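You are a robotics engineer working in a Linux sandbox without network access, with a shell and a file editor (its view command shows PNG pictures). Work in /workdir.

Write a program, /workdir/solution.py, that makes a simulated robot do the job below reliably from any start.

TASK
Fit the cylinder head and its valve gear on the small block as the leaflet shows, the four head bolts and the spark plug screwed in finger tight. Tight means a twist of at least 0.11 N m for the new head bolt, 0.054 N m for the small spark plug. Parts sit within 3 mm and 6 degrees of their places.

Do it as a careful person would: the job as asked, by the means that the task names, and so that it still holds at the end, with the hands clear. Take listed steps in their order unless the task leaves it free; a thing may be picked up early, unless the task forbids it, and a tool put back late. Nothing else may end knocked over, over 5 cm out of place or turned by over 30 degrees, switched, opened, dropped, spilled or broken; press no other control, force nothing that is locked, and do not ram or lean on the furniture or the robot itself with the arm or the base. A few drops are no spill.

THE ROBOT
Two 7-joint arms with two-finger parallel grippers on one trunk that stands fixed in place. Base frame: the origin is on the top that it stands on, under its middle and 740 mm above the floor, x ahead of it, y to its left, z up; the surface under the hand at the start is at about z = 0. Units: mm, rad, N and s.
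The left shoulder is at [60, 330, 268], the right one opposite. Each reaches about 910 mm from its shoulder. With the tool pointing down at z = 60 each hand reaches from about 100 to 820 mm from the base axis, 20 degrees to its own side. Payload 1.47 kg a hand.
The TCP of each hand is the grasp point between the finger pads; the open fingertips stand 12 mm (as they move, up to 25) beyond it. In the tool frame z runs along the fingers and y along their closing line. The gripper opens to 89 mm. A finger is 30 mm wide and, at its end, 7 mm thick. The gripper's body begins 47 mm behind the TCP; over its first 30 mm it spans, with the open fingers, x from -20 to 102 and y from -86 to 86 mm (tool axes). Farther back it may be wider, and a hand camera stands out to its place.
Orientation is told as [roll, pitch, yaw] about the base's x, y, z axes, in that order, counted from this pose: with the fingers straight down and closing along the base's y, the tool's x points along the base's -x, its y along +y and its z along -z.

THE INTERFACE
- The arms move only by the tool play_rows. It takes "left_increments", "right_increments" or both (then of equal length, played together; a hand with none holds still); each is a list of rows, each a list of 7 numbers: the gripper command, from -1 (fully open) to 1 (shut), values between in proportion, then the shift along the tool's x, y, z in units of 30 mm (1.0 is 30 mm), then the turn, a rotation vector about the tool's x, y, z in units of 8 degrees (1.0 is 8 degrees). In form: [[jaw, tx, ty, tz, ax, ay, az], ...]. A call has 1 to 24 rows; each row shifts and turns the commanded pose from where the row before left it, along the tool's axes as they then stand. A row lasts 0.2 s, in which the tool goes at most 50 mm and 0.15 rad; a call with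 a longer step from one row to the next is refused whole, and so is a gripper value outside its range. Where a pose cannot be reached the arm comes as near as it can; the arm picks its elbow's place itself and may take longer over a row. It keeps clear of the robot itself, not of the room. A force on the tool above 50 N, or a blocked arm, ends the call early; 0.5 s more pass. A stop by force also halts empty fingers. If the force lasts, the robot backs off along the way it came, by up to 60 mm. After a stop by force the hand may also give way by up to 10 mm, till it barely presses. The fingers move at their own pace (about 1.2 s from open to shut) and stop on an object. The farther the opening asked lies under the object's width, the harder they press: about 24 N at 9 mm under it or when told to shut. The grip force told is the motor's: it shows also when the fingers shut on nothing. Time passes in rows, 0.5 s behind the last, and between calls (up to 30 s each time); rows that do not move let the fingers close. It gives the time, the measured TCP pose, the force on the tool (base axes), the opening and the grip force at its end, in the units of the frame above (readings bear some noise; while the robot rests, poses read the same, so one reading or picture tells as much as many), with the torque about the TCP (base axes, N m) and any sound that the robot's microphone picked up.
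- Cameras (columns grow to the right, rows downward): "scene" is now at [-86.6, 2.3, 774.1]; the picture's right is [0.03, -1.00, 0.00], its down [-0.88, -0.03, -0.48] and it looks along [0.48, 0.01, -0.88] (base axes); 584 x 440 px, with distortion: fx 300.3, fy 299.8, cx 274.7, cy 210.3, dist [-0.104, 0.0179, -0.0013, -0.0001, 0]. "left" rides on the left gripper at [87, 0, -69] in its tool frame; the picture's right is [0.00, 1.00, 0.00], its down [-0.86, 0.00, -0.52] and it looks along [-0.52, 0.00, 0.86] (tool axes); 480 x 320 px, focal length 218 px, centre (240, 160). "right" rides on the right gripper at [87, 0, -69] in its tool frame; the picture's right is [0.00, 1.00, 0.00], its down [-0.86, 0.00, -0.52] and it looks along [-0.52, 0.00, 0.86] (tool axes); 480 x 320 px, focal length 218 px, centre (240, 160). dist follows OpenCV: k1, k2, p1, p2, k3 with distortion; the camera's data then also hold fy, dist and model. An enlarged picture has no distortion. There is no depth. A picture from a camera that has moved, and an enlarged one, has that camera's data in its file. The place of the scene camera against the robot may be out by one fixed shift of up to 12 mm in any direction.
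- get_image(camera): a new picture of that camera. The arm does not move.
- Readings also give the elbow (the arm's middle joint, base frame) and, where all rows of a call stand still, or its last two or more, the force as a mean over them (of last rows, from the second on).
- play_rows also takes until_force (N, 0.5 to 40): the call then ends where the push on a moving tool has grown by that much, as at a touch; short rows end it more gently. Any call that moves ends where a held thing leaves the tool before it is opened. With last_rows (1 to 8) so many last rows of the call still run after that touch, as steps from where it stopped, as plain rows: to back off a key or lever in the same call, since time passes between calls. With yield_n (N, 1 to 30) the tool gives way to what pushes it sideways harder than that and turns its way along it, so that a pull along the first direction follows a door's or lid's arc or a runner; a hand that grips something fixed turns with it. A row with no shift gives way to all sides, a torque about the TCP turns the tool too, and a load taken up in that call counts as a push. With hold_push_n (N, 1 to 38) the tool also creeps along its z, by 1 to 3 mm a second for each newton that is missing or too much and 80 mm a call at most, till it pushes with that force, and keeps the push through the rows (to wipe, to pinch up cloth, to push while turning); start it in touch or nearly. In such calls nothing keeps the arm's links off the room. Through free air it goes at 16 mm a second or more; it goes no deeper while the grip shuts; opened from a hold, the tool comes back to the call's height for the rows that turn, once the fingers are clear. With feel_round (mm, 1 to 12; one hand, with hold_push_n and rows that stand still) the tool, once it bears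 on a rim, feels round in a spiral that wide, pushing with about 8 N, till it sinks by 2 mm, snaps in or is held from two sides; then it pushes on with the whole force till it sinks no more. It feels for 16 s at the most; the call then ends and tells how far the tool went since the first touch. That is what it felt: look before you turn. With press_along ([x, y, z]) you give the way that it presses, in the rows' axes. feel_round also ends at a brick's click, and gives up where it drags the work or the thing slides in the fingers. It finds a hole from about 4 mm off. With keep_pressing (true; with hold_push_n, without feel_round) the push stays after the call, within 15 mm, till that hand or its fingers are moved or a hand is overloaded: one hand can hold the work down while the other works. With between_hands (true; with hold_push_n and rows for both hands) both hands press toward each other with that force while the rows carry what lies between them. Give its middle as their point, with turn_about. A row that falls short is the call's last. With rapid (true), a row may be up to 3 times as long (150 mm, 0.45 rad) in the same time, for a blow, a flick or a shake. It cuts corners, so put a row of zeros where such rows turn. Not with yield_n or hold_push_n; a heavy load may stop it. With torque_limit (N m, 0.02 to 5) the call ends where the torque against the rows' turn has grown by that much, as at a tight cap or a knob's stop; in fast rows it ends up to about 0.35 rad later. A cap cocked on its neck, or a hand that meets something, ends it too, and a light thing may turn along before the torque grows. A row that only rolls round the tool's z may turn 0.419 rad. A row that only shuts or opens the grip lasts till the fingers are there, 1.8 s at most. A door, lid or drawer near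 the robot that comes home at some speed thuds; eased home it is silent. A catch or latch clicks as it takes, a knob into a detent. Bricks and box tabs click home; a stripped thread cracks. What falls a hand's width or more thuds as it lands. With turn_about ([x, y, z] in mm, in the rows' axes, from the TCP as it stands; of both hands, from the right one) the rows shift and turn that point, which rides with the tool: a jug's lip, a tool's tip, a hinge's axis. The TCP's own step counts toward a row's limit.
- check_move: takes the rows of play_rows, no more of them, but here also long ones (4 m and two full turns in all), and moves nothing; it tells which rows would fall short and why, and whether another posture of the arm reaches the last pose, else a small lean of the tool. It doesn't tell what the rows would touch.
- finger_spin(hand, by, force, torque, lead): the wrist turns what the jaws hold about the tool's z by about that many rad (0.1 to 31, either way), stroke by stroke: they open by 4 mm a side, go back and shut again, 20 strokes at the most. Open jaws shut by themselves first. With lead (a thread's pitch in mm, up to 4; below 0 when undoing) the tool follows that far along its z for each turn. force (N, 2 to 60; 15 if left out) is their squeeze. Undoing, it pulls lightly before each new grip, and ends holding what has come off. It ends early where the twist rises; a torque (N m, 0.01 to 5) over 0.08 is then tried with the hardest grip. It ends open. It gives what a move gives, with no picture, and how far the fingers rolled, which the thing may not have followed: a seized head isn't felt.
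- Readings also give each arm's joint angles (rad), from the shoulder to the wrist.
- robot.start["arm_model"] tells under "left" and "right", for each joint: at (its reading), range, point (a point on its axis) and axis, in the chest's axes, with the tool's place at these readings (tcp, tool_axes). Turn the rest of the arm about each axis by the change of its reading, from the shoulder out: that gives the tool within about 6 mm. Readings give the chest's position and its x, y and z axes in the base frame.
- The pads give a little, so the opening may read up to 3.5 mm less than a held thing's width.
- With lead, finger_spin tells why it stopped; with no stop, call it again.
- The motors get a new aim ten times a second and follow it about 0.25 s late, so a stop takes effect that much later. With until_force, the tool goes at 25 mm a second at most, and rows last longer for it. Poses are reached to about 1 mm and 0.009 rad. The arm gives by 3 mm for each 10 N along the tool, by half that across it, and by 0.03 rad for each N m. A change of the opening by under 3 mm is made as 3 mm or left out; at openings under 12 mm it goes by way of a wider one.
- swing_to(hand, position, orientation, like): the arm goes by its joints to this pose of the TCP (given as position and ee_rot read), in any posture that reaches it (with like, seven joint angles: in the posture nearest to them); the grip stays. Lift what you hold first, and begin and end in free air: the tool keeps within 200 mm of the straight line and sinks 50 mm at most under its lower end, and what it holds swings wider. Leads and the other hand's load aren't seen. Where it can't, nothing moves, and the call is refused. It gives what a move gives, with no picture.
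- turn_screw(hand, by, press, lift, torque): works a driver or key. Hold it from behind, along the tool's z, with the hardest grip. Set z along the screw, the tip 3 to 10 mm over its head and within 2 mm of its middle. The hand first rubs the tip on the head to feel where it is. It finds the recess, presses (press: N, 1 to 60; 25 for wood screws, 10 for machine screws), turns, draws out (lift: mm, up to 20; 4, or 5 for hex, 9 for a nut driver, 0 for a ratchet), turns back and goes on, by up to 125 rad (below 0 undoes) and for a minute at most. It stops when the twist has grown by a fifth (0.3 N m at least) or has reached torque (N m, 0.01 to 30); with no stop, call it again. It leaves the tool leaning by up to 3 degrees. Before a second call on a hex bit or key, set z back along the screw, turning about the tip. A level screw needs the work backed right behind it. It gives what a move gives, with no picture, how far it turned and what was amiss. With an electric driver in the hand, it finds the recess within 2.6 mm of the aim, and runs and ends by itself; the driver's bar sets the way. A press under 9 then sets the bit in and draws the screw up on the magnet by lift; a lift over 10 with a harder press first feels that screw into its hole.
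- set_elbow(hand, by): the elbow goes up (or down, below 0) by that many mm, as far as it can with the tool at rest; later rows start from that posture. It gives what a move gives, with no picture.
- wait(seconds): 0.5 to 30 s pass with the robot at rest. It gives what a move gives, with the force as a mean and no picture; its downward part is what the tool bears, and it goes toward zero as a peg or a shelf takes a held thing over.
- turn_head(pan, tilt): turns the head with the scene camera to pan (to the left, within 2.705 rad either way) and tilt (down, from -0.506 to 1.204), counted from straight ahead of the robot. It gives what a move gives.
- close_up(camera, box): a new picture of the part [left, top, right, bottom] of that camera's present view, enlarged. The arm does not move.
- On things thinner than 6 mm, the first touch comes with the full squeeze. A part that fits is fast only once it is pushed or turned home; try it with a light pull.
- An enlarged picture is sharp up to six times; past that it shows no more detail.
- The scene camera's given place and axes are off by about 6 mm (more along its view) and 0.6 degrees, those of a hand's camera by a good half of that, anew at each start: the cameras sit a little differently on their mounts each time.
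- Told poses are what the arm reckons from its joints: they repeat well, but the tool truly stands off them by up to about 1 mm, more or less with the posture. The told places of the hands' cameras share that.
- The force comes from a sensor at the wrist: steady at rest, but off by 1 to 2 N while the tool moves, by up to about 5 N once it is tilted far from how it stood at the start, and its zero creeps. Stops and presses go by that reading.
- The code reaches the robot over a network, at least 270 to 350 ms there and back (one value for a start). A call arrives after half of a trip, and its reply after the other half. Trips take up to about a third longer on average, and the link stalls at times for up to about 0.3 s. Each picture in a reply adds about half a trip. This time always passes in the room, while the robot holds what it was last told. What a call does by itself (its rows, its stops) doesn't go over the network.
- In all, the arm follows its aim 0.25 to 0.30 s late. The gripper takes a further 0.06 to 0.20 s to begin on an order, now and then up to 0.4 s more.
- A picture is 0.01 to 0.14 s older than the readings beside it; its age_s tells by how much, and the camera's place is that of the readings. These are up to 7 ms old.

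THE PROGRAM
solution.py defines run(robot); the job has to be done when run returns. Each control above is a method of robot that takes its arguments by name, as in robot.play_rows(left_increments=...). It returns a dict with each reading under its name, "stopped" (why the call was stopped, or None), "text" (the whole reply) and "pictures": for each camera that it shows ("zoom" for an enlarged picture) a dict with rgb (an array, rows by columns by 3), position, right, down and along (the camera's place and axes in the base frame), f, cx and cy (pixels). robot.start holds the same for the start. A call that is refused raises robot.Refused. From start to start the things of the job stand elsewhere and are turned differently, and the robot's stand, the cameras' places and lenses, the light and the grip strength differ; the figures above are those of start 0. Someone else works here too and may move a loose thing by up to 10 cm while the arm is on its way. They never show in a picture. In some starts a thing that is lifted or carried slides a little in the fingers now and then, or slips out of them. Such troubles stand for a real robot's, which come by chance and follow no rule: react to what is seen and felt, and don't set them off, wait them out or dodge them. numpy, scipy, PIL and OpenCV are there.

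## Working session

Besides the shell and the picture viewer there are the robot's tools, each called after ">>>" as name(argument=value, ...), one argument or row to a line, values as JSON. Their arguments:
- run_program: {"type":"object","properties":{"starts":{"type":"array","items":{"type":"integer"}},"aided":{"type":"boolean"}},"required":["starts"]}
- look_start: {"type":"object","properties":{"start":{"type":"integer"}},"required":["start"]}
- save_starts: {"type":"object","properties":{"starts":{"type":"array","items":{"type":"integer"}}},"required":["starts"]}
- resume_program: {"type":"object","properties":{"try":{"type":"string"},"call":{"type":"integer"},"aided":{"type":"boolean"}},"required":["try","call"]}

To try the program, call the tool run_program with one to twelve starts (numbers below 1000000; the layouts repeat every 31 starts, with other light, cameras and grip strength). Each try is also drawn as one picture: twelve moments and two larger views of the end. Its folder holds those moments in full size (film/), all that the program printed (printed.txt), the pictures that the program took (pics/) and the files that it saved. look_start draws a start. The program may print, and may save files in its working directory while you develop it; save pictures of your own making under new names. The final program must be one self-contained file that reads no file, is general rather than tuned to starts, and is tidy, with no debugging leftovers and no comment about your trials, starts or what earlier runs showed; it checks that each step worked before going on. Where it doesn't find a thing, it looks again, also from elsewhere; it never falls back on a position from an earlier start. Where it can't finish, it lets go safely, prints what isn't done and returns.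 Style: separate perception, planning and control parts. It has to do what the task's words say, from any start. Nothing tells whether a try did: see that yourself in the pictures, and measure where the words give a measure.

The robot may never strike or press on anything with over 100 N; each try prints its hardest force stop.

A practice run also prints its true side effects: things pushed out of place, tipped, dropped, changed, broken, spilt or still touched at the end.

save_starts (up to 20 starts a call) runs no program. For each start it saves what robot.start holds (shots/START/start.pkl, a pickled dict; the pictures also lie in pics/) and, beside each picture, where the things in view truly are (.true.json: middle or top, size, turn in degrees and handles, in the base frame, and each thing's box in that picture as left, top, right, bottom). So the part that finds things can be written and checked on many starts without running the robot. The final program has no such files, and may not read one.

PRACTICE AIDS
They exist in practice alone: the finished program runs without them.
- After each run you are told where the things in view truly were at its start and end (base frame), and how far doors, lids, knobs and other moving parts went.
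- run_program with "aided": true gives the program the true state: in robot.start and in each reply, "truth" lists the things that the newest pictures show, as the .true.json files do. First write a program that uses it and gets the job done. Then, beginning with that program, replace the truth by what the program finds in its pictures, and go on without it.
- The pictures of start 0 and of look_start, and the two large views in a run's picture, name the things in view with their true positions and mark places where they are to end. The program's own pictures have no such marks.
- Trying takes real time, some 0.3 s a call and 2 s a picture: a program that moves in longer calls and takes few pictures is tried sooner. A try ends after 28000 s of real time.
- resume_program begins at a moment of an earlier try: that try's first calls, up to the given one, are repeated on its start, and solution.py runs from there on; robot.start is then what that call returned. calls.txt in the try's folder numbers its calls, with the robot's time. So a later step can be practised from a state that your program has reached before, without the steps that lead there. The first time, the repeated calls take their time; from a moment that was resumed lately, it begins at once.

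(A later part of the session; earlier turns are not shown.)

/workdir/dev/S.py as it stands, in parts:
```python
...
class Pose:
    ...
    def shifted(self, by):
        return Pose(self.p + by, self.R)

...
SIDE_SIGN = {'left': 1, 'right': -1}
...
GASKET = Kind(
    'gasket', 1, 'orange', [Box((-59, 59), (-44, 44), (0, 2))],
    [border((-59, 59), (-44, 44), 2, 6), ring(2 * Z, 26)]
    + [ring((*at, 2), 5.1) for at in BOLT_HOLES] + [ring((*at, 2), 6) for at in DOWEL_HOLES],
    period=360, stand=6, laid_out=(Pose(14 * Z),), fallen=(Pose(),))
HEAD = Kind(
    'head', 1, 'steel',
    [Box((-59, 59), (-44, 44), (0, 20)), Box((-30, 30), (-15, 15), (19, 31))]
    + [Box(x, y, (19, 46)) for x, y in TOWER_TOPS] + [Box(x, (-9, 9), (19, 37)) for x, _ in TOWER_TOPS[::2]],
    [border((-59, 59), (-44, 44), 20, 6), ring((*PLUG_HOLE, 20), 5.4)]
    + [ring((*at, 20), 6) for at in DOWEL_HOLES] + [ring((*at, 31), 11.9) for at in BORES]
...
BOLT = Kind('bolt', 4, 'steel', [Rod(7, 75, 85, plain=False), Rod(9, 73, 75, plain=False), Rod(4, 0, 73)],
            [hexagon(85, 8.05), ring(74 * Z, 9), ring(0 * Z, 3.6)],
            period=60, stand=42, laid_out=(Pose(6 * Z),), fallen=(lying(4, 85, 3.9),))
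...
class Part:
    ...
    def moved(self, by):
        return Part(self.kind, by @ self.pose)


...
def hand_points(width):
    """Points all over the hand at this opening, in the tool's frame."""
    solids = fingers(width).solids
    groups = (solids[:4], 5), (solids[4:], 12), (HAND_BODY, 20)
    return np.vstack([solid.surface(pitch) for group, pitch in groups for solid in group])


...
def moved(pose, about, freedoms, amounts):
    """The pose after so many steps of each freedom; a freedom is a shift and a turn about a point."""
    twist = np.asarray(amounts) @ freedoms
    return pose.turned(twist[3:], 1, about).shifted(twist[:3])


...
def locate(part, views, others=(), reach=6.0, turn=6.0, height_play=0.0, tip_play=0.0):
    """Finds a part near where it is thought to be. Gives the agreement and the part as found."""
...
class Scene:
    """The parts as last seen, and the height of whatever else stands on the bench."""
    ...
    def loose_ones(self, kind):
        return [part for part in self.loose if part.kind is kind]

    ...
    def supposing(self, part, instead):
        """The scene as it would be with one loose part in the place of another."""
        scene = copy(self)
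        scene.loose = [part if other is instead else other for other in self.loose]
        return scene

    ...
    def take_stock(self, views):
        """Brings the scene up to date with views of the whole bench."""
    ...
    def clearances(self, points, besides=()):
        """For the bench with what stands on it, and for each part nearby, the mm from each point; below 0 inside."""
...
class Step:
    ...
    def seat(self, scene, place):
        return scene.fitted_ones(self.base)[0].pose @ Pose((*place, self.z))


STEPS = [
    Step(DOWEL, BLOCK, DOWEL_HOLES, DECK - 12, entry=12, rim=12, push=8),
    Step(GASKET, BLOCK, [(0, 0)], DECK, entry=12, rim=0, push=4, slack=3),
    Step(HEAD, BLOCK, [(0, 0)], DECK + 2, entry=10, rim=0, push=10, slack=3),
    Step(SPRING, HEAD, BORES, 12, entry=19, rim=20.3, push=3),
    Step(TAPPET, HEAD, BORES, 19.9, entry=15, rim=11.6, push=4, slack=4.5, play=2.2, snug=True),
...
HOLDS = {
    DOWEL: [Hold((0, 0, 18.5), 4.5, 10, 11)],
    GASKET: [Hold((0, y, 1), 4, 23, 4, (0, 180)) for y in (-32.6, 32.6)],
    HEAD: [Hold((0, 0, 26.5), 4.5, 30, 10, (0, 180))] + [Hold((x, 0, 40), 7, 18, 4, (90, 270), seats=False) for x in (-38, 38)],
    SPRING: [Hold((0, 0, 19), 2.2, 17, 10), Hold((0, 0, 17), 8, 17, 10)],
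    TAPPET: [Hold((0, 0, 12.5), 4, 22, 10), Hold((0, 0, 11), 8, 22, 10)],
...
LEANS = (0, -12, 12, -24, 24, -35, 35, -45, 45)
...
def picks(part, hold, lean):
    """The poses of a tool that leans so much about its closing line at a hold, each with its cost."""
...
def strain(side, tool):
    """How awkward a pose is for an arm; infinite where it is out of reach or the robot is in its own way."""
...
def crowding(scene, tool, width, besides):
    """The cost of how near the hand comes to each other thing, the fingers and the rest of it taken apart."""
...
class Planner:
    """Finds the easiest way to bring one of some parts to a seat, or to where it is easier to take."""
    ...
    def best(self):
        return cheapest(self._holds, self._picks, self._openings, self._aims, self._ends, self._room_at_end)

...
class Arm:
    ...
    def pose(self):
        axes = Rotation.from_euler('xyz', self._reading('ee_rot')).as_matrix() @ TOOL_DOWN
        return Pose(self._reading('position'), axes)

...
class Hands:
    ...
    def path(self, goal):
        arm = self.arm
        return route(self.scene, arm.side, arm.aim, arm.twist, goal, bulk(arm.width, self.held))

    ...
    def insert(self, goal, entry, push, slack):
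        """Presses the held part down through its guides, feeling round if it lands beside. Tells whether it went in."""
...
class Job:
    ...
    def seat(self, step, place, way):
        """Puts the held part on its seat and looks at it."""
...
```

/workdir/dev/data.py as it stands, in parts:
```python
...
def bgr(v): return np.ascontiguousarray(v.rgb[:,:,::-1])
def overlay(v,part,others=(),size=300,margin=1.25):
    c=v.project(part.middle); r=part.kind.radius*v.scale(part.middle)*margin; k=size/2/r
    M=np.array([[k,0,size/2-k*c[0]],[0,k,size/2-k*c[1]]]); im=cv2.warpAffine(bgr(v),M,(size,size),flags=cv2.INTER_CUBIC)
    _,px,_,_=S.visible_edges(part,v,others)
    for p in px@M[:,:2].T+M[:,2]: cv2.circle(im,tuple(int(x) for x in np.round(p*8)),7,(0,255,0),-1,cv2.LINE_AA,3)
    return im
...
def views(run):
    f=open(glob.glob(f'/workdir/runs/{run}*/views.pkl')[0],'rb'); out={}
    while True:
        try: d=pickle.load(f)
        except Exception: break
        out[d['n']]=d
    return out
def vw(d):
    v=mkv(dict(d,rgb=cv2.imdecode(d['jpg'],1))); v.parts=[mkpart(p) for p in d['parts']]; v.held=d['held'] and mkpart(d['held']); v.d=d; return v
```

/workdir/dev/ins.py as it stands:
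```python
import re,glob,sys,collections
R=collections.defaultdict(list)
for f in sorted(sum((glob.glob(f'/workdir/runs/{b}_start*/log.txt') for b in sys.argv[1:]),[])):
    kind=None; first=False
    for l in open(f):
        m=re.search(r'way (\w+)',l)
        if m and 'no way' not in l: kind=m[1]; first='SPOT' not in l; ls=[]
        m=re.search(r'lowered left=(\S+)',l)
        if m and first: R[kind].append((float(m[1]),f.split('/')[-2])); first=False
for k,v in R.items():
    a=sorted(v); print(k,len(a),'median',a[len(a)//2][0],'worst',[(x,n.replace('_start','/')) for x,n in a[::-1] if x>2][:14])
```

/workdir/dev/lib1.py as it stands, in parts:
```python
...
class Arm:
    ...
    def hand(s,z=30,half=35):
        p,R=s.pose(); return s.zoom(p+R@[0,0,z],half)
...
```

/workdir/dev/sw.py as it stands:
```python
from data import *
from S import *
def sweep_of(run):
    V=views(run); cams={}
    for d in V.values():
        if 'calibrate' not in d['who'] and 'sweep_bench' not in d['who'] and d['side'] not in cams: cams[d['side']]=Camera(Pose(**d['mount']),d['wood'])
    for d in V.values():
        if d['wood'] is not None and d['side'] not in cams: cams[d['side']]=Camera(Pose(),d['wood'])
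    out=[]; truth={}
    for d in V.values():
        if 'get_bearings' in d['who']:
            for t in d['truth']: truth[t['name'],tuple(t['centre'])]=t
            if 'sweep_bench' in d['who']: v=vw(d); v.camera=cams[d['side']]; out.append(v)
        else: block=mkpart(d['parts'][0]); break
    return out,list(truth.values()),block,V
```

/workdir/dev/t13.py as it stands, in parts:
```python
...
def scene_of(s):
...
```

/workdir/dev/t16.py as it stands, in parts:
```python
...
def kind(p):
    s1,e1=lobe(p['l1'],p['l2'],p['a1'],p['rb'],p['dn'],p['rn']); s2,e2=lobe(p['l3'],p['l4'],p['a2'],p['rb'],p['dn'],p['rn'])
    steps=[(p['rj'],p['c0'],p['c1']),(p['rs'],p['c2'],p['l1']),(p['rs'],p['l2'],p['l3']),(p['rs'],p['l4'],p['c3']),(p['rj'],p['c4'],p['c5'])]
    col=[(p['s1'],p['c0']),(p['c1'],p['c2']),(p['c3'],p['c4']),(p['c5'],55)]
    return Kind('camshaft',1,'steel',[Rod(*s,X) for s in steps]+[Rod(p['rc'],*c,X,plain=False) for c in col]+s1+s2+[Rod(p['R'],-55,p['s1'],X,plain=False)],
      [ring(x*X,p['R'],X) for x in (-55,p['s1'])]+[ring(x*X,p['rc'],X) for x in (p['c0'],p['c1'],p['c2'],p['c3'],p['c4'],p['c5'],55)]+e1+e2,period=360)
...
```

```bash
cd /workdir/runs; echo ==18; grep -n "" 030_start18/log.txt | sed -n '/placed.*gasket/,$p' | head -24 | cut -c1-330; echo; grep -A12 "placed.*gasket" 026_start18/log.txt | cut -c1-250; echo ==19;  sed -n '/SETBACK the washer slipped/,$p' 030_start19/log.txt | cut -c1-200 | grep -vE "gripped|lifted"; cat ../dev/slips.py; sed -n 886,892p 030_start37/calls.txt | cut -c1-250; grep finger_spin -A1 030_start44/log.txt | cut -c1-200
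```

```text
==18
26: 200   281  467   placed #84 gasket off[ 0.4 -0.5  0. ] roll0.0 true[-0.3  0.5 -0. ] t0 ok
27: 202   290  470 SETBACK no way to take the head
28: 337   400  565 SURVEY missing []
29: 340   432  571 SETBACK no way to take the head
30: 414   493  633 SURVEY missing [('head', 1)]
31: 549   617  722 SURVEY missing [('head', 1)]
32: 623   704  807 SURVEY missing []
33: 625   726  812 SETBACK no way to take the head
34: 760   834  932 SURVEY missing [('head', 1)]
35: 834   924  995 SURVEY missing [('head', 1)]
36: 969  1048 1110 SURVEY missing []
37: 972  1082 1119 SETBACK no way to take the head
38:1046  1144 1172 SURVEY missing [('head', 1)]
39:1181  1269 1261 SURVEY missing [('head', 1)]
40:1255  1356 1319 SURVEY missing []
41:1257  1380 1325 SETBACK no way to take the head
42:1392  1490 1409 SURVEY missing [('head', 1)]
43:1466  1578 1465 SURVEY missing [('head', 1)]
44:1601  1702 1565 SURVEY missing []
45:1604  1735 1576 SETBACK no way to take the head
46:1678  1800 1633 SURVEY missing [('head', 1)]
47:1813  1924 1730 SURVEY missing [('head', 1)]
48:1887  2011 1793 SURVEY missing []
49:1889  2032 1798 SETBACK no way to take the head

 202   279  502   placed #84 gasket off[0.1 0.2 0. ] roll0.0 true[0.2 0.2 0. ] t0 ok
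 206   283  505   examined #85 head [ 72.3 205.4  23. ] true[0.7 0.6 0. ] t0
 207   286  506    set_elbow l [] at[ 82. 160. 191.] STOP=None | left hand out of reach, approached as far as the arm can: row 1
 209   286  506 way head left lean-24 hold1 tw-12 open30 g[-38.   6.  62.] crowd0 SPOT[340. 240.   0.]
 212   291  508    set_elbow l [] at[111. 206.  92.] STOP=None | left hand out of reach, approached as far as the arm can: row 1
 213   291  508   confirmed #86 [ 72.3 205.4  23. ] true[0.7 0.6 0. ] t0
 222   302  513   gripped #87 head [ 72.3 205.6  23. ] w17.9 F[-0.2 -0.8  0.4] true[-0.3  0.4 -0. ] t0
 224   304  515   lifted #88 head [ 72.1 206.9  53.1] w17.9 F[-0.7 -0.3 -5. ] true[ 0.9  0.1 -1.1] t1
 226   310  519   entry #89 head [343.4 239.2  35.8] w17.9 F[-2.5 -1.3  7.7] true[ 0.6 -0.2  0.2] t3
 231   320  524   lowered left=10.3 aside[-6.9 -0.7]
 249   340  549 SEEK head [340. 240.  23.] False []
 249   340  549 SETBACK the head is not where it was
 384   454  632 SURVEY missing [('head', 1)]
==19
 735  1121 1415 SETBACK the washer slipped out of the fingers
 748  1130 1422 SEEK washer [367. -33. 172.] True [array([ 423., -264.,   16.]), array([ 421., -292.,    2.])]
 762  1157 1437 SEEK washer [ 423. -264.   16.] True [array([ 421., -292.,    2.]), array([ 418., -276.,    2.])]
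 762  1157 1437 SETBACK the washer is not where it was
 766  1167 1441   examined #260 washer [ 425.6 -272.1    1.5] true[-1.6 -2.9 14.5] t0
 768  1167 1443 way washer right lean0 hold1 tw-143 open30 g[-7. -7. 24.] crowd351 seat tilt0
 771  1173 1445 SETBACK the washer has moved
 916  1290 1543 SURVEY missing [('washer', 1)]
 916  1290 1543 SEEK washer [ 421. -292.    2.] True [array([ 424., -275.,   16.])]
 916  1290 1543 SETBACK the washer is not where it was
 923  1321 1555   examined #355 washer [ 423.8 -274.7   15.8] true[ 0.2 -0.3  0.2] t0
 925  1321 1558 way washer right lean0 hold0 tw-9 open30 g[-5.  0. 24.] crowd20 seat tilt0
 928  1326 1560   confirmed #356 [ 423.8 -274.7   15.8] true[ 0.2 -0.3  0.2] t0
 936  1339 1569   entry #359 washer [355.8  -6.5 164.8] w18.1 F[ 0.3 -0.5 -0.4] true[ 0.2 -0.5 -0.8] t0
 941  1347 1590   lowered left=-0.1 aside[0.6 0.3]
 947  1352 1605   placed #361 washer off[-0.3  0.2  0. ] roll0.0 true[ 0.3  0.1 -0.5] t0 ok
1021  1417 1660 SURVEY missing [('washer', 1)]
1156  1532 1750 SURVEY missing [('washer', 1)]
1230  1611 1807 SURVEY missing [('washer', 1)]
1365  1727 1898 SURVEY missing [('washer', 1)]
1365  1727 1898 DEFEAT no washer is in sight
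1368  1750 1904 END ['fit a washer', 'fit a bolt', 'fit a bolt', 'fit a bolt', 'fit a bolt', 'fit a plug']
import re,sys,glob,numpy as np
for f in sorted(glob.glob(f'/workdir/runs/{sys.argv[1]}_start*/log.txt')):
    g=None;n=0
    for l in open(f):
        m=re.search(r'(gripped|lifted|entry) #(\d+) (\w+) .* w([\d.]+) .*true\[(.*?)\] t(\d+)',l)
        if 'slipped' in l: print(f.split('/')[-2],l.strip()[:150])
        if not m:
            if re.search(r'(lifted|entry).*true\?',l) and 'bolt' not in l: print(f.split('/')[-2],l.strip()[:150])
            continue
        d=np.array(m[5].split(),float); t=int(m[6])
        if m[1]=='gripped': g=d;gt=t;n+=1
        if (np.linalg.norm(d)>2.3 or (t>2 and m[3]!='camshaft')): print(f.split('/')[-2],l.strip()[:150])
    print(f.split('/')[-2],n,'picks')
886 1373.4 s play_rows
887 1374.5 s play_rows
888 1377.4 s play_rows
889 1440.4 s finger_spin
890 1442.0 s play_rows
891 1443.5 s play_rows
892 1443.8 s check_move
 838  1374 1908    finger_spin r [] at[355.  69. 180.] STOP=None | fingers rolled: 17.279
 839  1434 1937    finger_spin r [] at[355.  68. 177.] STOP=None | fingers rolled: 15.882
 840  1469 1968    finger_spin r [] at[355.  69. 176.] STOP=the twist at the wrist rose to the torque asked for | fingers rolled: 4.503
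 840  1469 1968   screwed (True, np.float64(8.100000000000023))
 850  1545 1998    finger_spin r [] at[315.  -8. 180.] STOP=None | fingers rolled: 18.5
 851  1607 2030    finger_spin r [] at[315.  -8. 177.] STOP=None | fingers rolled: 15.708
 852  1641 2067    finger_spin r [] at[315.  -8. 176.] STOP=the twist at the wrist rose to the torque asked for | fingers rolled: 3.595
 852  1641 2067   screwed (True, np.float64(8.700000000000017))
 862  1717 2153    finger_spin r [] at[355.  -8. 181.] STOP=None | fingers rolled: 18.675
 863  1777 2230    finger_spin r [] at[355.  -8. 177.] STOP=None | fingers rolled: 15.708
 864  1810 2276    finger_spin r [] at[355.  -8. 176.] STOP=the twist at the wrist rose to the torque asked for | fingers rolled: 3.595
 864  1810 2276   screwed (True, np.float64(8.600000000000023))
 876  1889 2307    finger_spin r [] at[315.  68. 180.] STOP=None | fingers rolled: 18.326
 877  1950 2339    finger_spin r [] at[315.  68. 176.] STOP=None | fingers rolled: 15.708
 878  1983 2371    finger_spin r [] at[315.  68. 175.] STOP=the twist at the wrist rose to the torque asked for | fingers rolled: 3.595
 878  1983 2371   screwed (True, np.float64(9.199999999999989))
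--
 917  2096 2496    finger_spin r [] at[307.  30. 172.] STOP=None | fingers rolled: 18.5
 918  2148 2570    finger_spin r [] at[307.  30. 171.] STOP=the twist at the wrist rose to the torque asked for | fingers rolled: 6.336
 918  2148 2570   screwed (True, np.float64(5.0))
```

```bash
cd /workdir/dev; cat > /tmp/v.py <<'E'
import sys; sys.path.insert(0,'/workdir/dev')
from sw import *
V=views('030_start37')
ims=[]
for n in range(252,max(V)+1):
    d=V[n]; v=vw(d); print(n,d['call'],d['who'][:3],np.round(d['hand']['p'],1),[(p.pose.p.round(1),round(p.pose.yaw)) for p in v.parts if p.kind is BOLT][:1],[(t['centre'],t['tilt'],t.get('turn')) for t in d['truth'] if 'bolt' in t['name']])
    p=[p for p in v.parts if p.kind is BOLT][0]
    if n in(253,254): ims.append(cv2.resize(bgr(v),(600,400)))
cv2.imwrite('/workdir/pics/m.png',np.hstack(ims))
E
python3 /tmp/v.py; ls ../runs/030_start37/film ../runs/030_start37/pics | head -20; sed -n 878,889p ../runs/030_start37/calls.txt; grep -h "finger_spin.*STOP=the \(grip\|jaws\)" ../runs/*/log.txt | wc -l; grep -h "screwed" ../runs/*/log.txt | sed 's/np.float64//' | awk '{print $5}' | sort | uniq -c
```

```text
252 878 ['look_over', 'inspect', 'seat'] [238.  128.8 249.4] [(array([304. , 166.7,  80. ]), -31)] [([305.0, 92.0, 122.0], 0, None), ([305.0, 168.0, 122.0], 0, None), ([265.0, 168.0, 122.0], 0, None)]
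253 882 ['look_at', 'tighten', 'do'] [251.5 167.3 257.4] [(array([304. , 166.7,  80. ]), -31)] [([305.0, 92.0, 122.0], 0, None), ([305.0, 168.0, 122.0], 0, None)]
254 894 ['look_at', 'tighten', 'do'] [269.1 207.3 256.4] [(array([304. , 167.1,  79.7]), -20)] [([305.0, 92.0, 122.0], 0, None), ([305.0, 168.0, 118.0], 0, None)]
255 903 ['look_at', 'tighten', 'do'] [251.6 172.3 257.1] [(array([304.2, 166.1,  79.7]), -36)] [([305.0, 92.0, 122.0], 0, None), ([305.0, 168.0, 118.0], 0, None)]
256 912 ['look_at', 'tighten', 'do'] [258.6 193.  256.7] [(array([304.7, 167. ,  79.7]), -60)] [([305.0, 92.0, 122.0], 0, None), ([305.0, 168.0, 118.0], 0, None)]
../runs/030_start37/film:
00_0s.png
01_33s.png
02_85s.png
03_131s.png
04_241s.png
05_336s.png
06_518s.png
07_710s.png
08_876s.png
09_1024s.png
10_1269s.png
11_1494s.png

../runs/030_start37/pics:
000_left.json
000_left.png
000_right.json
000_right.png
000_scene.json
878 1364.3 s close_up
879 1365.6 s play_rows
880 1366.0 s check_move
881 1367.3 s play_rows
882 1367.6 s close_up
883 1369.0 s play_rows
884 1371.3 s play_rows
885 1372.3 s play_rows
886 1373.4 s play_rows
887 1374.5 s play_rows
888 1377.4 s play_rows
889 1440.4 s finger_spin
4
      4 (False,
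    135 (True,
```

View /workdir/pics/m.png

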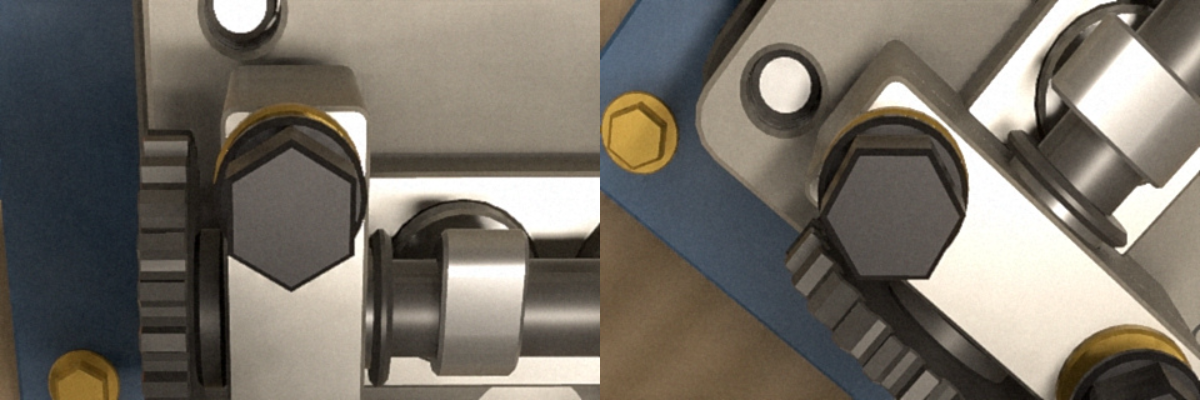

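```bash
cd /workdir/dev; cat > /tmp/v.py <<'E'
import sys; sys.path.insert(0,'/workdir/dev')
from sw import *
import S
vs,truth,block,V=sweep_of('030_start18')
sc=Scene(); sc.block=block; sc.take_stock(vs)
pickle.dump(((block.kind.name,block.pose.p,block.pose.R),[(p.kind.name,p.pose.p,p.pose.R) for p in sc.loose],sc.clutter,sc.relief),open('/tmp/scene18.pkl','wb'))
E
python3 /tmp/v.py; cat > /tmp/v2.py <<'E'
import sys; sys.path.insert(0,'/workdir/dev')
from t13 import *
sc=scene_of(18); step=STEPS[2]; head=sc.loose_ones(HEAD)[0]; print(head.pose.p,head.pose.yaw)
for off in ((0,0),(1,0),(-1,0),(0,1),(0,-1),(0,2),(0,3)):
    h=Part(HEAD,head.pose.shifted([*off,0])); s2=sc.supposing(h,head)
    c,w=Planner(s2,step,step.seat(sc,(0,0)),[h],{'left':0,'right':8},[],0).best(); print(off,c,w and (w.side,w.lean,w.spot and w.spot.p))
for side in SIDE_SIGN:
  for hold in HOLDS[HEAD]:
    for lean in LEANS:
        for cost,tool in picks(head,hold,lean):
            s=strain(side,tool)
            if np.isfinite(s):
                pts=hand_points(hold.width+12); rs=[r.min().round(1) for r in sc.clearances(tool(pts))]
                print(side,HOLDS[HEAD].index(hold),lean,round(cost),round(s),round(crowding(sc,tool,hold.width+12,[]),0),rs)
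E
python3 /tmp/v2.py
```

```text
[ 72.38 205.28   0.  ] -169.45097865296106
(0, 0) inf None
(1, 0) inf None
(-1, 0) 370.12572888885217 ('left', -45, None)
(0, 1) inf None
(0, -1) 357.5597149666358 ('left', -45, None)
(0, 2) inf None
(0, 3) inf None
left 1 -12 3 37 11.0 [np.float64(34.3), np.float64(2.3)]
left 1 -12 2 40 11.0 [np.float64(34.3), np.float64(2.3)]
left 1 -12 3 44 11.0 [np.float64(32.9), np.float64(2.3)]
left 1 -12 6 30 6.0 [np.float64(34.3), np.float64(3.4)]
left 1 -12 4 33 8.0 [np.float64(34.3), np.float64(2.9)]
left 1 -24 11 0 11.0 [np.float64(34.3), np.float64(30.0), np.float64(2.3)]
left 1 -24 9 0 11.0 [np.float64(34.3), np.float64(30.0), np.float64(2.3)]
left 1 -24 7 0 11.0 [np.float64(34.3), np.float64(30.0), np.float64(2.3)]
left 1 -24 15 0 11.0 [np.float64(34.3), np.float64(30.0), np.float64(2.4)]
left 1 -35 17 0 12.0 [np.float64(34.3), np.float64(30.0), np.float64(2.3), np.float64(26.4)]
left 1 -35 13 0 12.0 [np.float64(34.3), np.float64(30.0), np.float64(2.3), np.float64(26.5)]
left 1 35 13 93 12.0 [np.float64(32.0), np.float64(2.3)]
left 1 35 17 85 12.0 [np.float64(33.6), np.float64(2.3)]
left 2 -12 3 29 11.0 [np.float64(24.8), np.float64(2.3)]
left 2 -12 2 32 11.0 [np.float64(26.0), np.float64(2.3)]
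left 2 -12 3 35 11.0 [np.float64(28.0), np.float64(2.3)]
left 2 -12 6 24 6.0 [np.float64(21.6), np.float64(3.4)]
left 2 -12 4 26 8.0 [np.float64(23.2), np.float64(2.9)]
left 2 -24 11 25 16.0 [np.float64(11.2), np.float64(2.3)]
left 2 -24 9 20 14.0 [np.float64(12.8), np.float64(2.3)]
left 2 -24 7 16 13.0 [np.float64(14.4), np.float64(2.3)]
left 2 -24 15 30 17.0 [np.float64(10.0), np.float64(2.4)]
left 2 24 11 297 12.0 [np.float64(16.8), np.float64(2.3)]
left 2 24 15 270 11.0 [np.float64(18.4), np.float64(2.4)]
right 1 -24 11 183 11.0 [np.float64(34.3), np.float64(30.0), np.float64(2.3)]
right 1 -24 9 188 11.0 [np.float64(34.3), np.float64(30.0), np.float64(2.3)]
right 1 -24 7 194 11.0 [np.float64(34.3), np.float64(30.0), np.float64(2.3)]
right 1 -24 15 177 11.0 [np.float64(34.3), np.float64(30.0), np.float64(2.4)]
right 1 -35 17 99 12.0 [np.float64(34.3), np.float64(30.0), np.float64(2.3), np.float64(26.4)]
right 1 -35 13 102 12.0 [np.float64(34.3), np.float64(30.0), np.float64(2.3), np.float64(26.5)]
right 1 35 13 65 12.0 [np.float64(32.0), np.float64(2.3)]
right 1 35 17 54 12.0 [np.float64(33.6), np.float64(2.3)]
```

```bash
cd /workdir/dev; cat > /tmp/v3.py <<'E'
import sys; sys.path.insert(0,'/workdir/dev')
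from sw import *
V=views('030_start5')
ims=[]
for n in (83,84):
    d=V[n]; v=vw(d); print(n,d['who'][:3],[(t['centre'],t['tilt']) for t in d['truth'] if 'head gasket' in t['name']])
    p=[p for p in v.parts if p.kind is GASKET][0]; o=[q for q in v.parts if q is not p]
    for kw in ({},dict(height_play=10),dict(height_play=10,tip_play=6)):
        s,q=locate(p,[v],o,8,6,**kw); print(kw,round(s,2),q.middle,round(q.pose.tilt,1),round(q.pose.yaw,1))
    ims.append(overlay(v,p,o,size=600,margin=1.1))
cv2.imwrite('/workdir/pics/m.png',np.hstack(ims))
E
python3 /tmp/v3.py; for b in 024 025 026 030; do grep -B3 "slipped out" ../runs/${b}_start*/log.txt | grep -E "lifted|STOP" | sed 's/..\/runs\///; s/log.txt//; s/STOP=stopped in//; s/(\(left\|right\) hand).*//' | cut -c1-110; done
```

```text
83 ['look_at', 'look_over', 'inspect'] [([235.0, 227.0, 87.0], 6)]
{} 0.41 [235.12 229.35  81.  ] 0.0 -89.9
{'height_play': 10} 0.67 [236.15 228.74  87.66] 0.0 -91.4
{'height_play': 10, 'tip_play': 6} 0.7 [235.97 228.83  86.74] 2.5 -92.0
84 ['look_at', 'look_over', 'inspect'] [([235.0, 227.0, 87.0], 6)]
{} 0.42 [236.59 231.15  81.  ] 0.0 -92.9
{'height_play': 10} 0.8 [236.81 228.36  88.92] 0.0 -92.1
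{'height_play': 10, 'tip_play': 6} 0.87 [236.5  227.39  88.19] 4.8 -93.0
024_start0/- 587   833 1104    play_rows r [] at[ 497. -327.  174.]  row 6 
024_start0/- 588   833 1104   lifted #191 bolt [ 496.6 -327.3  114.9] w0.0 F[-0.2  0.2 -0.6] true?
024_start8/- 600   855  978   lifted #196 bolt [ 487.8 -351.5  114.8] w13.9 F[ 0.3 -0.3 -0.7] true?
024_start8/- 601   859  980    play_rows r [] at[403. -34. 239.]  row 12 
024_start8/- 678   974 1052    play_rows r [] at[ 489. -207.  174.]  row 6 
024_start8/- 679   974 1053   lifted #218 bolt [ 488.8 -207.2  114.1] w0.0 F[-0.3 -0.8 -0.2] true?
026_start15/- 372   546  741    play_rows l [] at[262. 431. 105.]  row 4 
026_start15/- 373   546  741   lifted #133 camshaft [250.3 380.   68.8] w0.0 F[-0.2  0.6 -0.2] true?
026_start16/- 578   836 1009   lifted #187 washer [ 424.4 -262.8   43.1] w16.9 F[-0.5  0.2 -0.4] true[ 0.6 -1.
026_start16/- 579   840 1011    play_rows r [] at[ 399. -112.  155.]  row 10 
026_start16/- 792  1783 1544    play_rows r [] at[ 201. -261.  125.]  row 4 
026_start16/- 793  1783 1544   lifted #234 plug [ 196.2 -263.6   84.6] w0.0 F[ 0.   0.5 -0.2]
026_start19/- 383   537  735   lifted #133 camshaft [368.9 550.6  47. ] w5.9 F[-0.5 -0.7 -2.6] true[-0.9  1.4 
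026_start19/- 384   539  736    play_rows l [] at[361. 487. 173.]  row 3 
026_start19/- 418   613  858    play_rows l [] at[334. 506.  82.]  row 3 
026_start19/- 419   613  859   lifted #148 camshaft [378.  539.7  47.5] w0.0 F[0.6 0.5 0.2] true?
030_start19/- 325   462  611    play_rows r [] at[187. -11.  63.]  row 3 
030_start19/- 327   464  612   lifted #117 tappet [188.3  -6.9  68.3] w0.0 F[ 0.5 -0.5  0.2] true?
030_start19/- 733  1114 1410   lifted #246 washer [ 422.7 -228.    42. ] w18.1 F[0.2 0.2 0.6] true[ 2.3  1.  -
030_start19/- 735  1121 1415    play_rows l [] at[366. -33. 196.]  row 1 
030_start37/- 509   762  872   lifted #164 cap [129.1 449.9  37. ] w18.0 F[-0.1 -0.5 -0.3] true[-0.1  2.1 -0. 
030_start37/- 511   770  876    play_rows l [] at[318. 276. 153.]  row 4 
030_start37/- 627   950 1063   lifted #196 washer [372.  -43.2  45.4] w18.0 F[-0.2 -0.1 -0.4] true[-0.   0.2 -
030_start37/- 628   953 1065    play_rows r [] at[355.   5. 140.]  row 11 
030_start42/- 411   502  630   lifted #191 spring [  89.3 -216.2   41.2] w16.8 F[-0.6  0.  -0.1] true[-0.3  1.
030_start42/- 412   505  632    play_rows r [] at[ 123. -176.  160.]  row 11 
030_start42/- 433   589  943   lifted #199 spring [  55.4 -141.8   38.5] w15.5 F[-0.4 -0.3 -0.6] true[ 0.6 -0.
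030_start42/- 434   593  946    play_rows r [] at[193.  38. 141.]  row 16 
030_start42/- 847  1314 1849   lifted #342 washer [ 424.3 -282.    44. ] w18.1 F[ 0.2 -0.8 -0.7] true[-0.3  1.
030_start42/- 848  1317 1851    play_rows r [] at[ 362. -196.  194.]  row 11 
030_start44/- 534   844 1137    play_rows l [] at[142. 421.  63.]  row 3 
030_start44/- 536   846 1138   lifted #181 cap [142.8 426.7  65.5] w0.0 F[ 2.   1.5 -0.4] true?
030_start44/- 699  1109 1619    play_rows r [] at[ 499. -171.  159.]  row 5 
030_start44/- 701  1111 1620   lifted #226 bolt [ 499.2 -170.6  166.1] w0.0 F[ 0.5  0.4 -0.2] true?grep: ../runs/025_start*/log.txt: No such file or directory
```

View /workdir/pics/m.png

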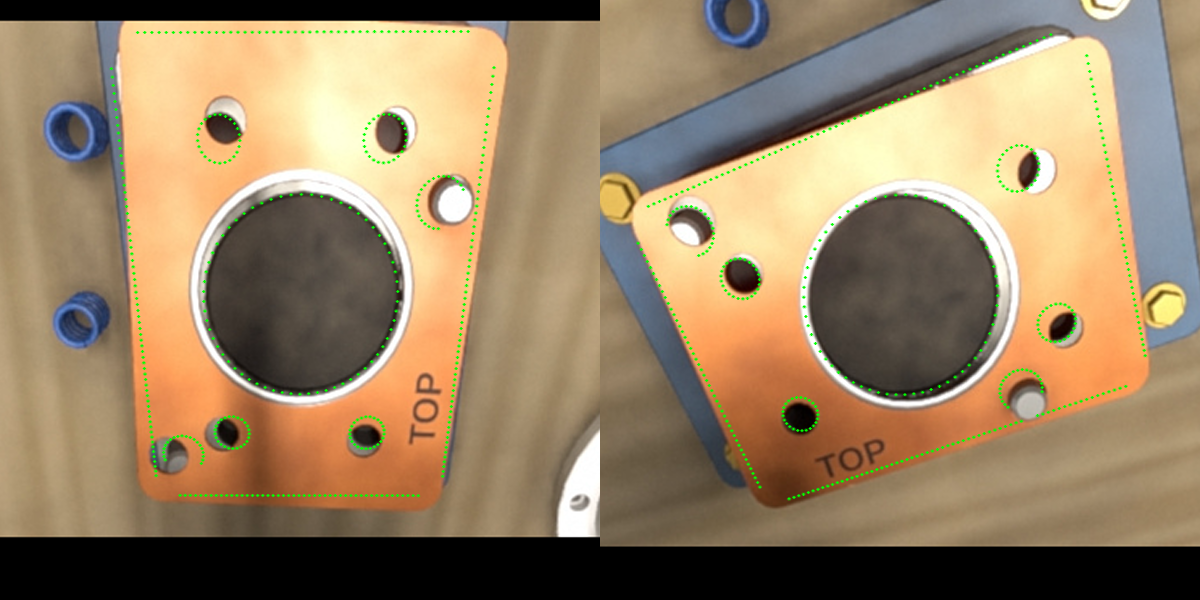

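```bash
cd /workdir/dev; cat > /tmp/v3.py <<'E'
import sys; sys.path.insert(0,'/workdir/dev')
from sw import *
ims=[]
for run in ('030_start10','030_start2','030_start44'):
  V=views(run)
  for n,d in V.items():
    if d['held'] and d['held'][0] in('cap',) and '_rise' in d['who'] and d['hand']['p'][2]>50:
        v=vw(d); p=v.held.moved(v.hand.pose); ims.append(overlay(v,p,[],size=400,margin=1.2))
cv2.imwrite('/workdir/pics/m.png',np.vstack([np.hstack(ims[:3]),np.hstack(ims[3:6])]))
E
python3 /tmp/v3.py; for s in 7 42 44; do echo == $s; grep -B3 -A3 -E "SETBACK (the fingers|no way)" ../runs/030_start$s/log.txt | cut -c1-170; done; python3 ins.py 030
```

```text
== 7
 154   223  408 way dowel left lean0 hold0 tw-87 open22 g[ 0. 11. 39.] crowd13 seat tilt0
 157   228  409   confirmed #70 [255.6 307.1  20. ] true?
 161   234  411    play_rows l ['until_force'] at[256. 318.  69.] STOP=None | left hand out of reach, approached as far as the arm can: row 3 (row 3: the arm would meet t
 162   235  411 SETBACK the fingers met something
 166   243  418   examined #71 dowel [256.1 307.5  20. ] true[-0.1 -0.5  0. ] t0
 168   243  421 way dowel left lean0 hold0 tw93 open22 g[ 0. 11. 39.] crowd12 seat tilt0
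 171   250  423   confirmed #72 [256.1 307.5  20. ] true[-0.1 -0.5  0. ] t0
 173   253  424    play_rows l ['until_force'] at[257. 319.  72.] STOP=None | left hand out of reach, approached as far as the arm can: row 2 (row 2: the arm would meet t
 174   254  424 SETBACK the fingers met something
 181   277  436   examined #73 dowel [255.3 306.7  20. ] true[0.7 0.3 0. ] t0
 183   277  440 way dowel right lean0 hold0 tw17 open22 g[ 0. 11. 39.] crowd12 seat tilt0
 186   284  441   confirmed #74 [255.3 306.7  20. ] true[0.7 0.3 0. ] t0
== 42
 457   654 1137 way spring left lean45 hold0 tw-96 open29 g[-0. 21. 32.] crowd12 SPOT[220. 200.   0.]
 460   689 1140   confirmed #209 [258.5  95.2   1.5] true[-1.5 -1.2  6.5] t90
 462   693 1141    play_rows l ['until_force'] at[276. 108.  28.] STOP=stopped in row 8 (left hand): the force on the tool changed by as much as was asked; the commanded 
 463   694 1141 SETBACK the fingers met something
 466   705 1145 SETBACK no way to take the spring
 540   763 1194 SURVEY missing []
 544   800 1265   examined #258 spring [256.3  94.6   8.5] true[ 0.7 -0.6 -0.5] t90
 546   800 1329 way spring right lean45 hold0 tw-28 open29 g[ 0. 21. 32.] crowd12 SPOT[ 460. -120.    0.]
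== 44
 513   807 1113   confirmed #177 [142.7 414.9   7. ] true[-0.7 -0.9  0. ] t0
 517   813 1115    play_rows l ['until_force'] at[152. 416.  60.] STOP=None | left hand out of reach, approached as far as the arm can: row 1 (row 1: the arm would meet t
 518   814 1115    play_rows l [] at[152. 416.  60.] STOP=None | left hand out of reach, approached as far as the arm can: row 1 (row 1: the arm would meet the robot's bo
 519   816 1116 SETBACK the fingers met something
 523   826 1126   examined #178 cap [142.3 414.8   7. ] true[-0.3 -0.8  0. ] t0
 525   826 1131 way cap left lean-24 hold1 tw41 open30 g[ 0.  6. 32.] crowd1 seat tilt24
 528   835 1133   confirmed #179 [142.3 414.8   7. ] true[-0.3 -0.8  0. ] t0
dowel 24 median -0.2 worst []
gasket 12 median 0.2 worst []
head 17 median 0.0 worst [(9.7, '030/5'), (9.5, '030/5'), (9.4, '030/5'), (6.4, '030/5'), (6.2, '030/5'), (6.1, '030/5'), (5.8, '030/5'), (3.5, '030/4')]
spring 20 median -0.5 worst []
tappet 20 median 0.4 worst [(8.1, '030/37'), (7.8, '030/44'), (7.7, '030/7'), (7.6, '030/10')]
camshaft 17 median 1.0 worst [(3.4, '030/44'), (2.3, '030/19'), (2.1, '030/4'), (2.1, '030/3')]
cap 20 median -0.3 worst [(4.9, '030/2'), (3.5, '030/44')]
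washer 40 median -0.3 worst []
bolt 36 median -0.8 worst [(3.6, '030/37')]
plug 8 median -0.2 worst []
```

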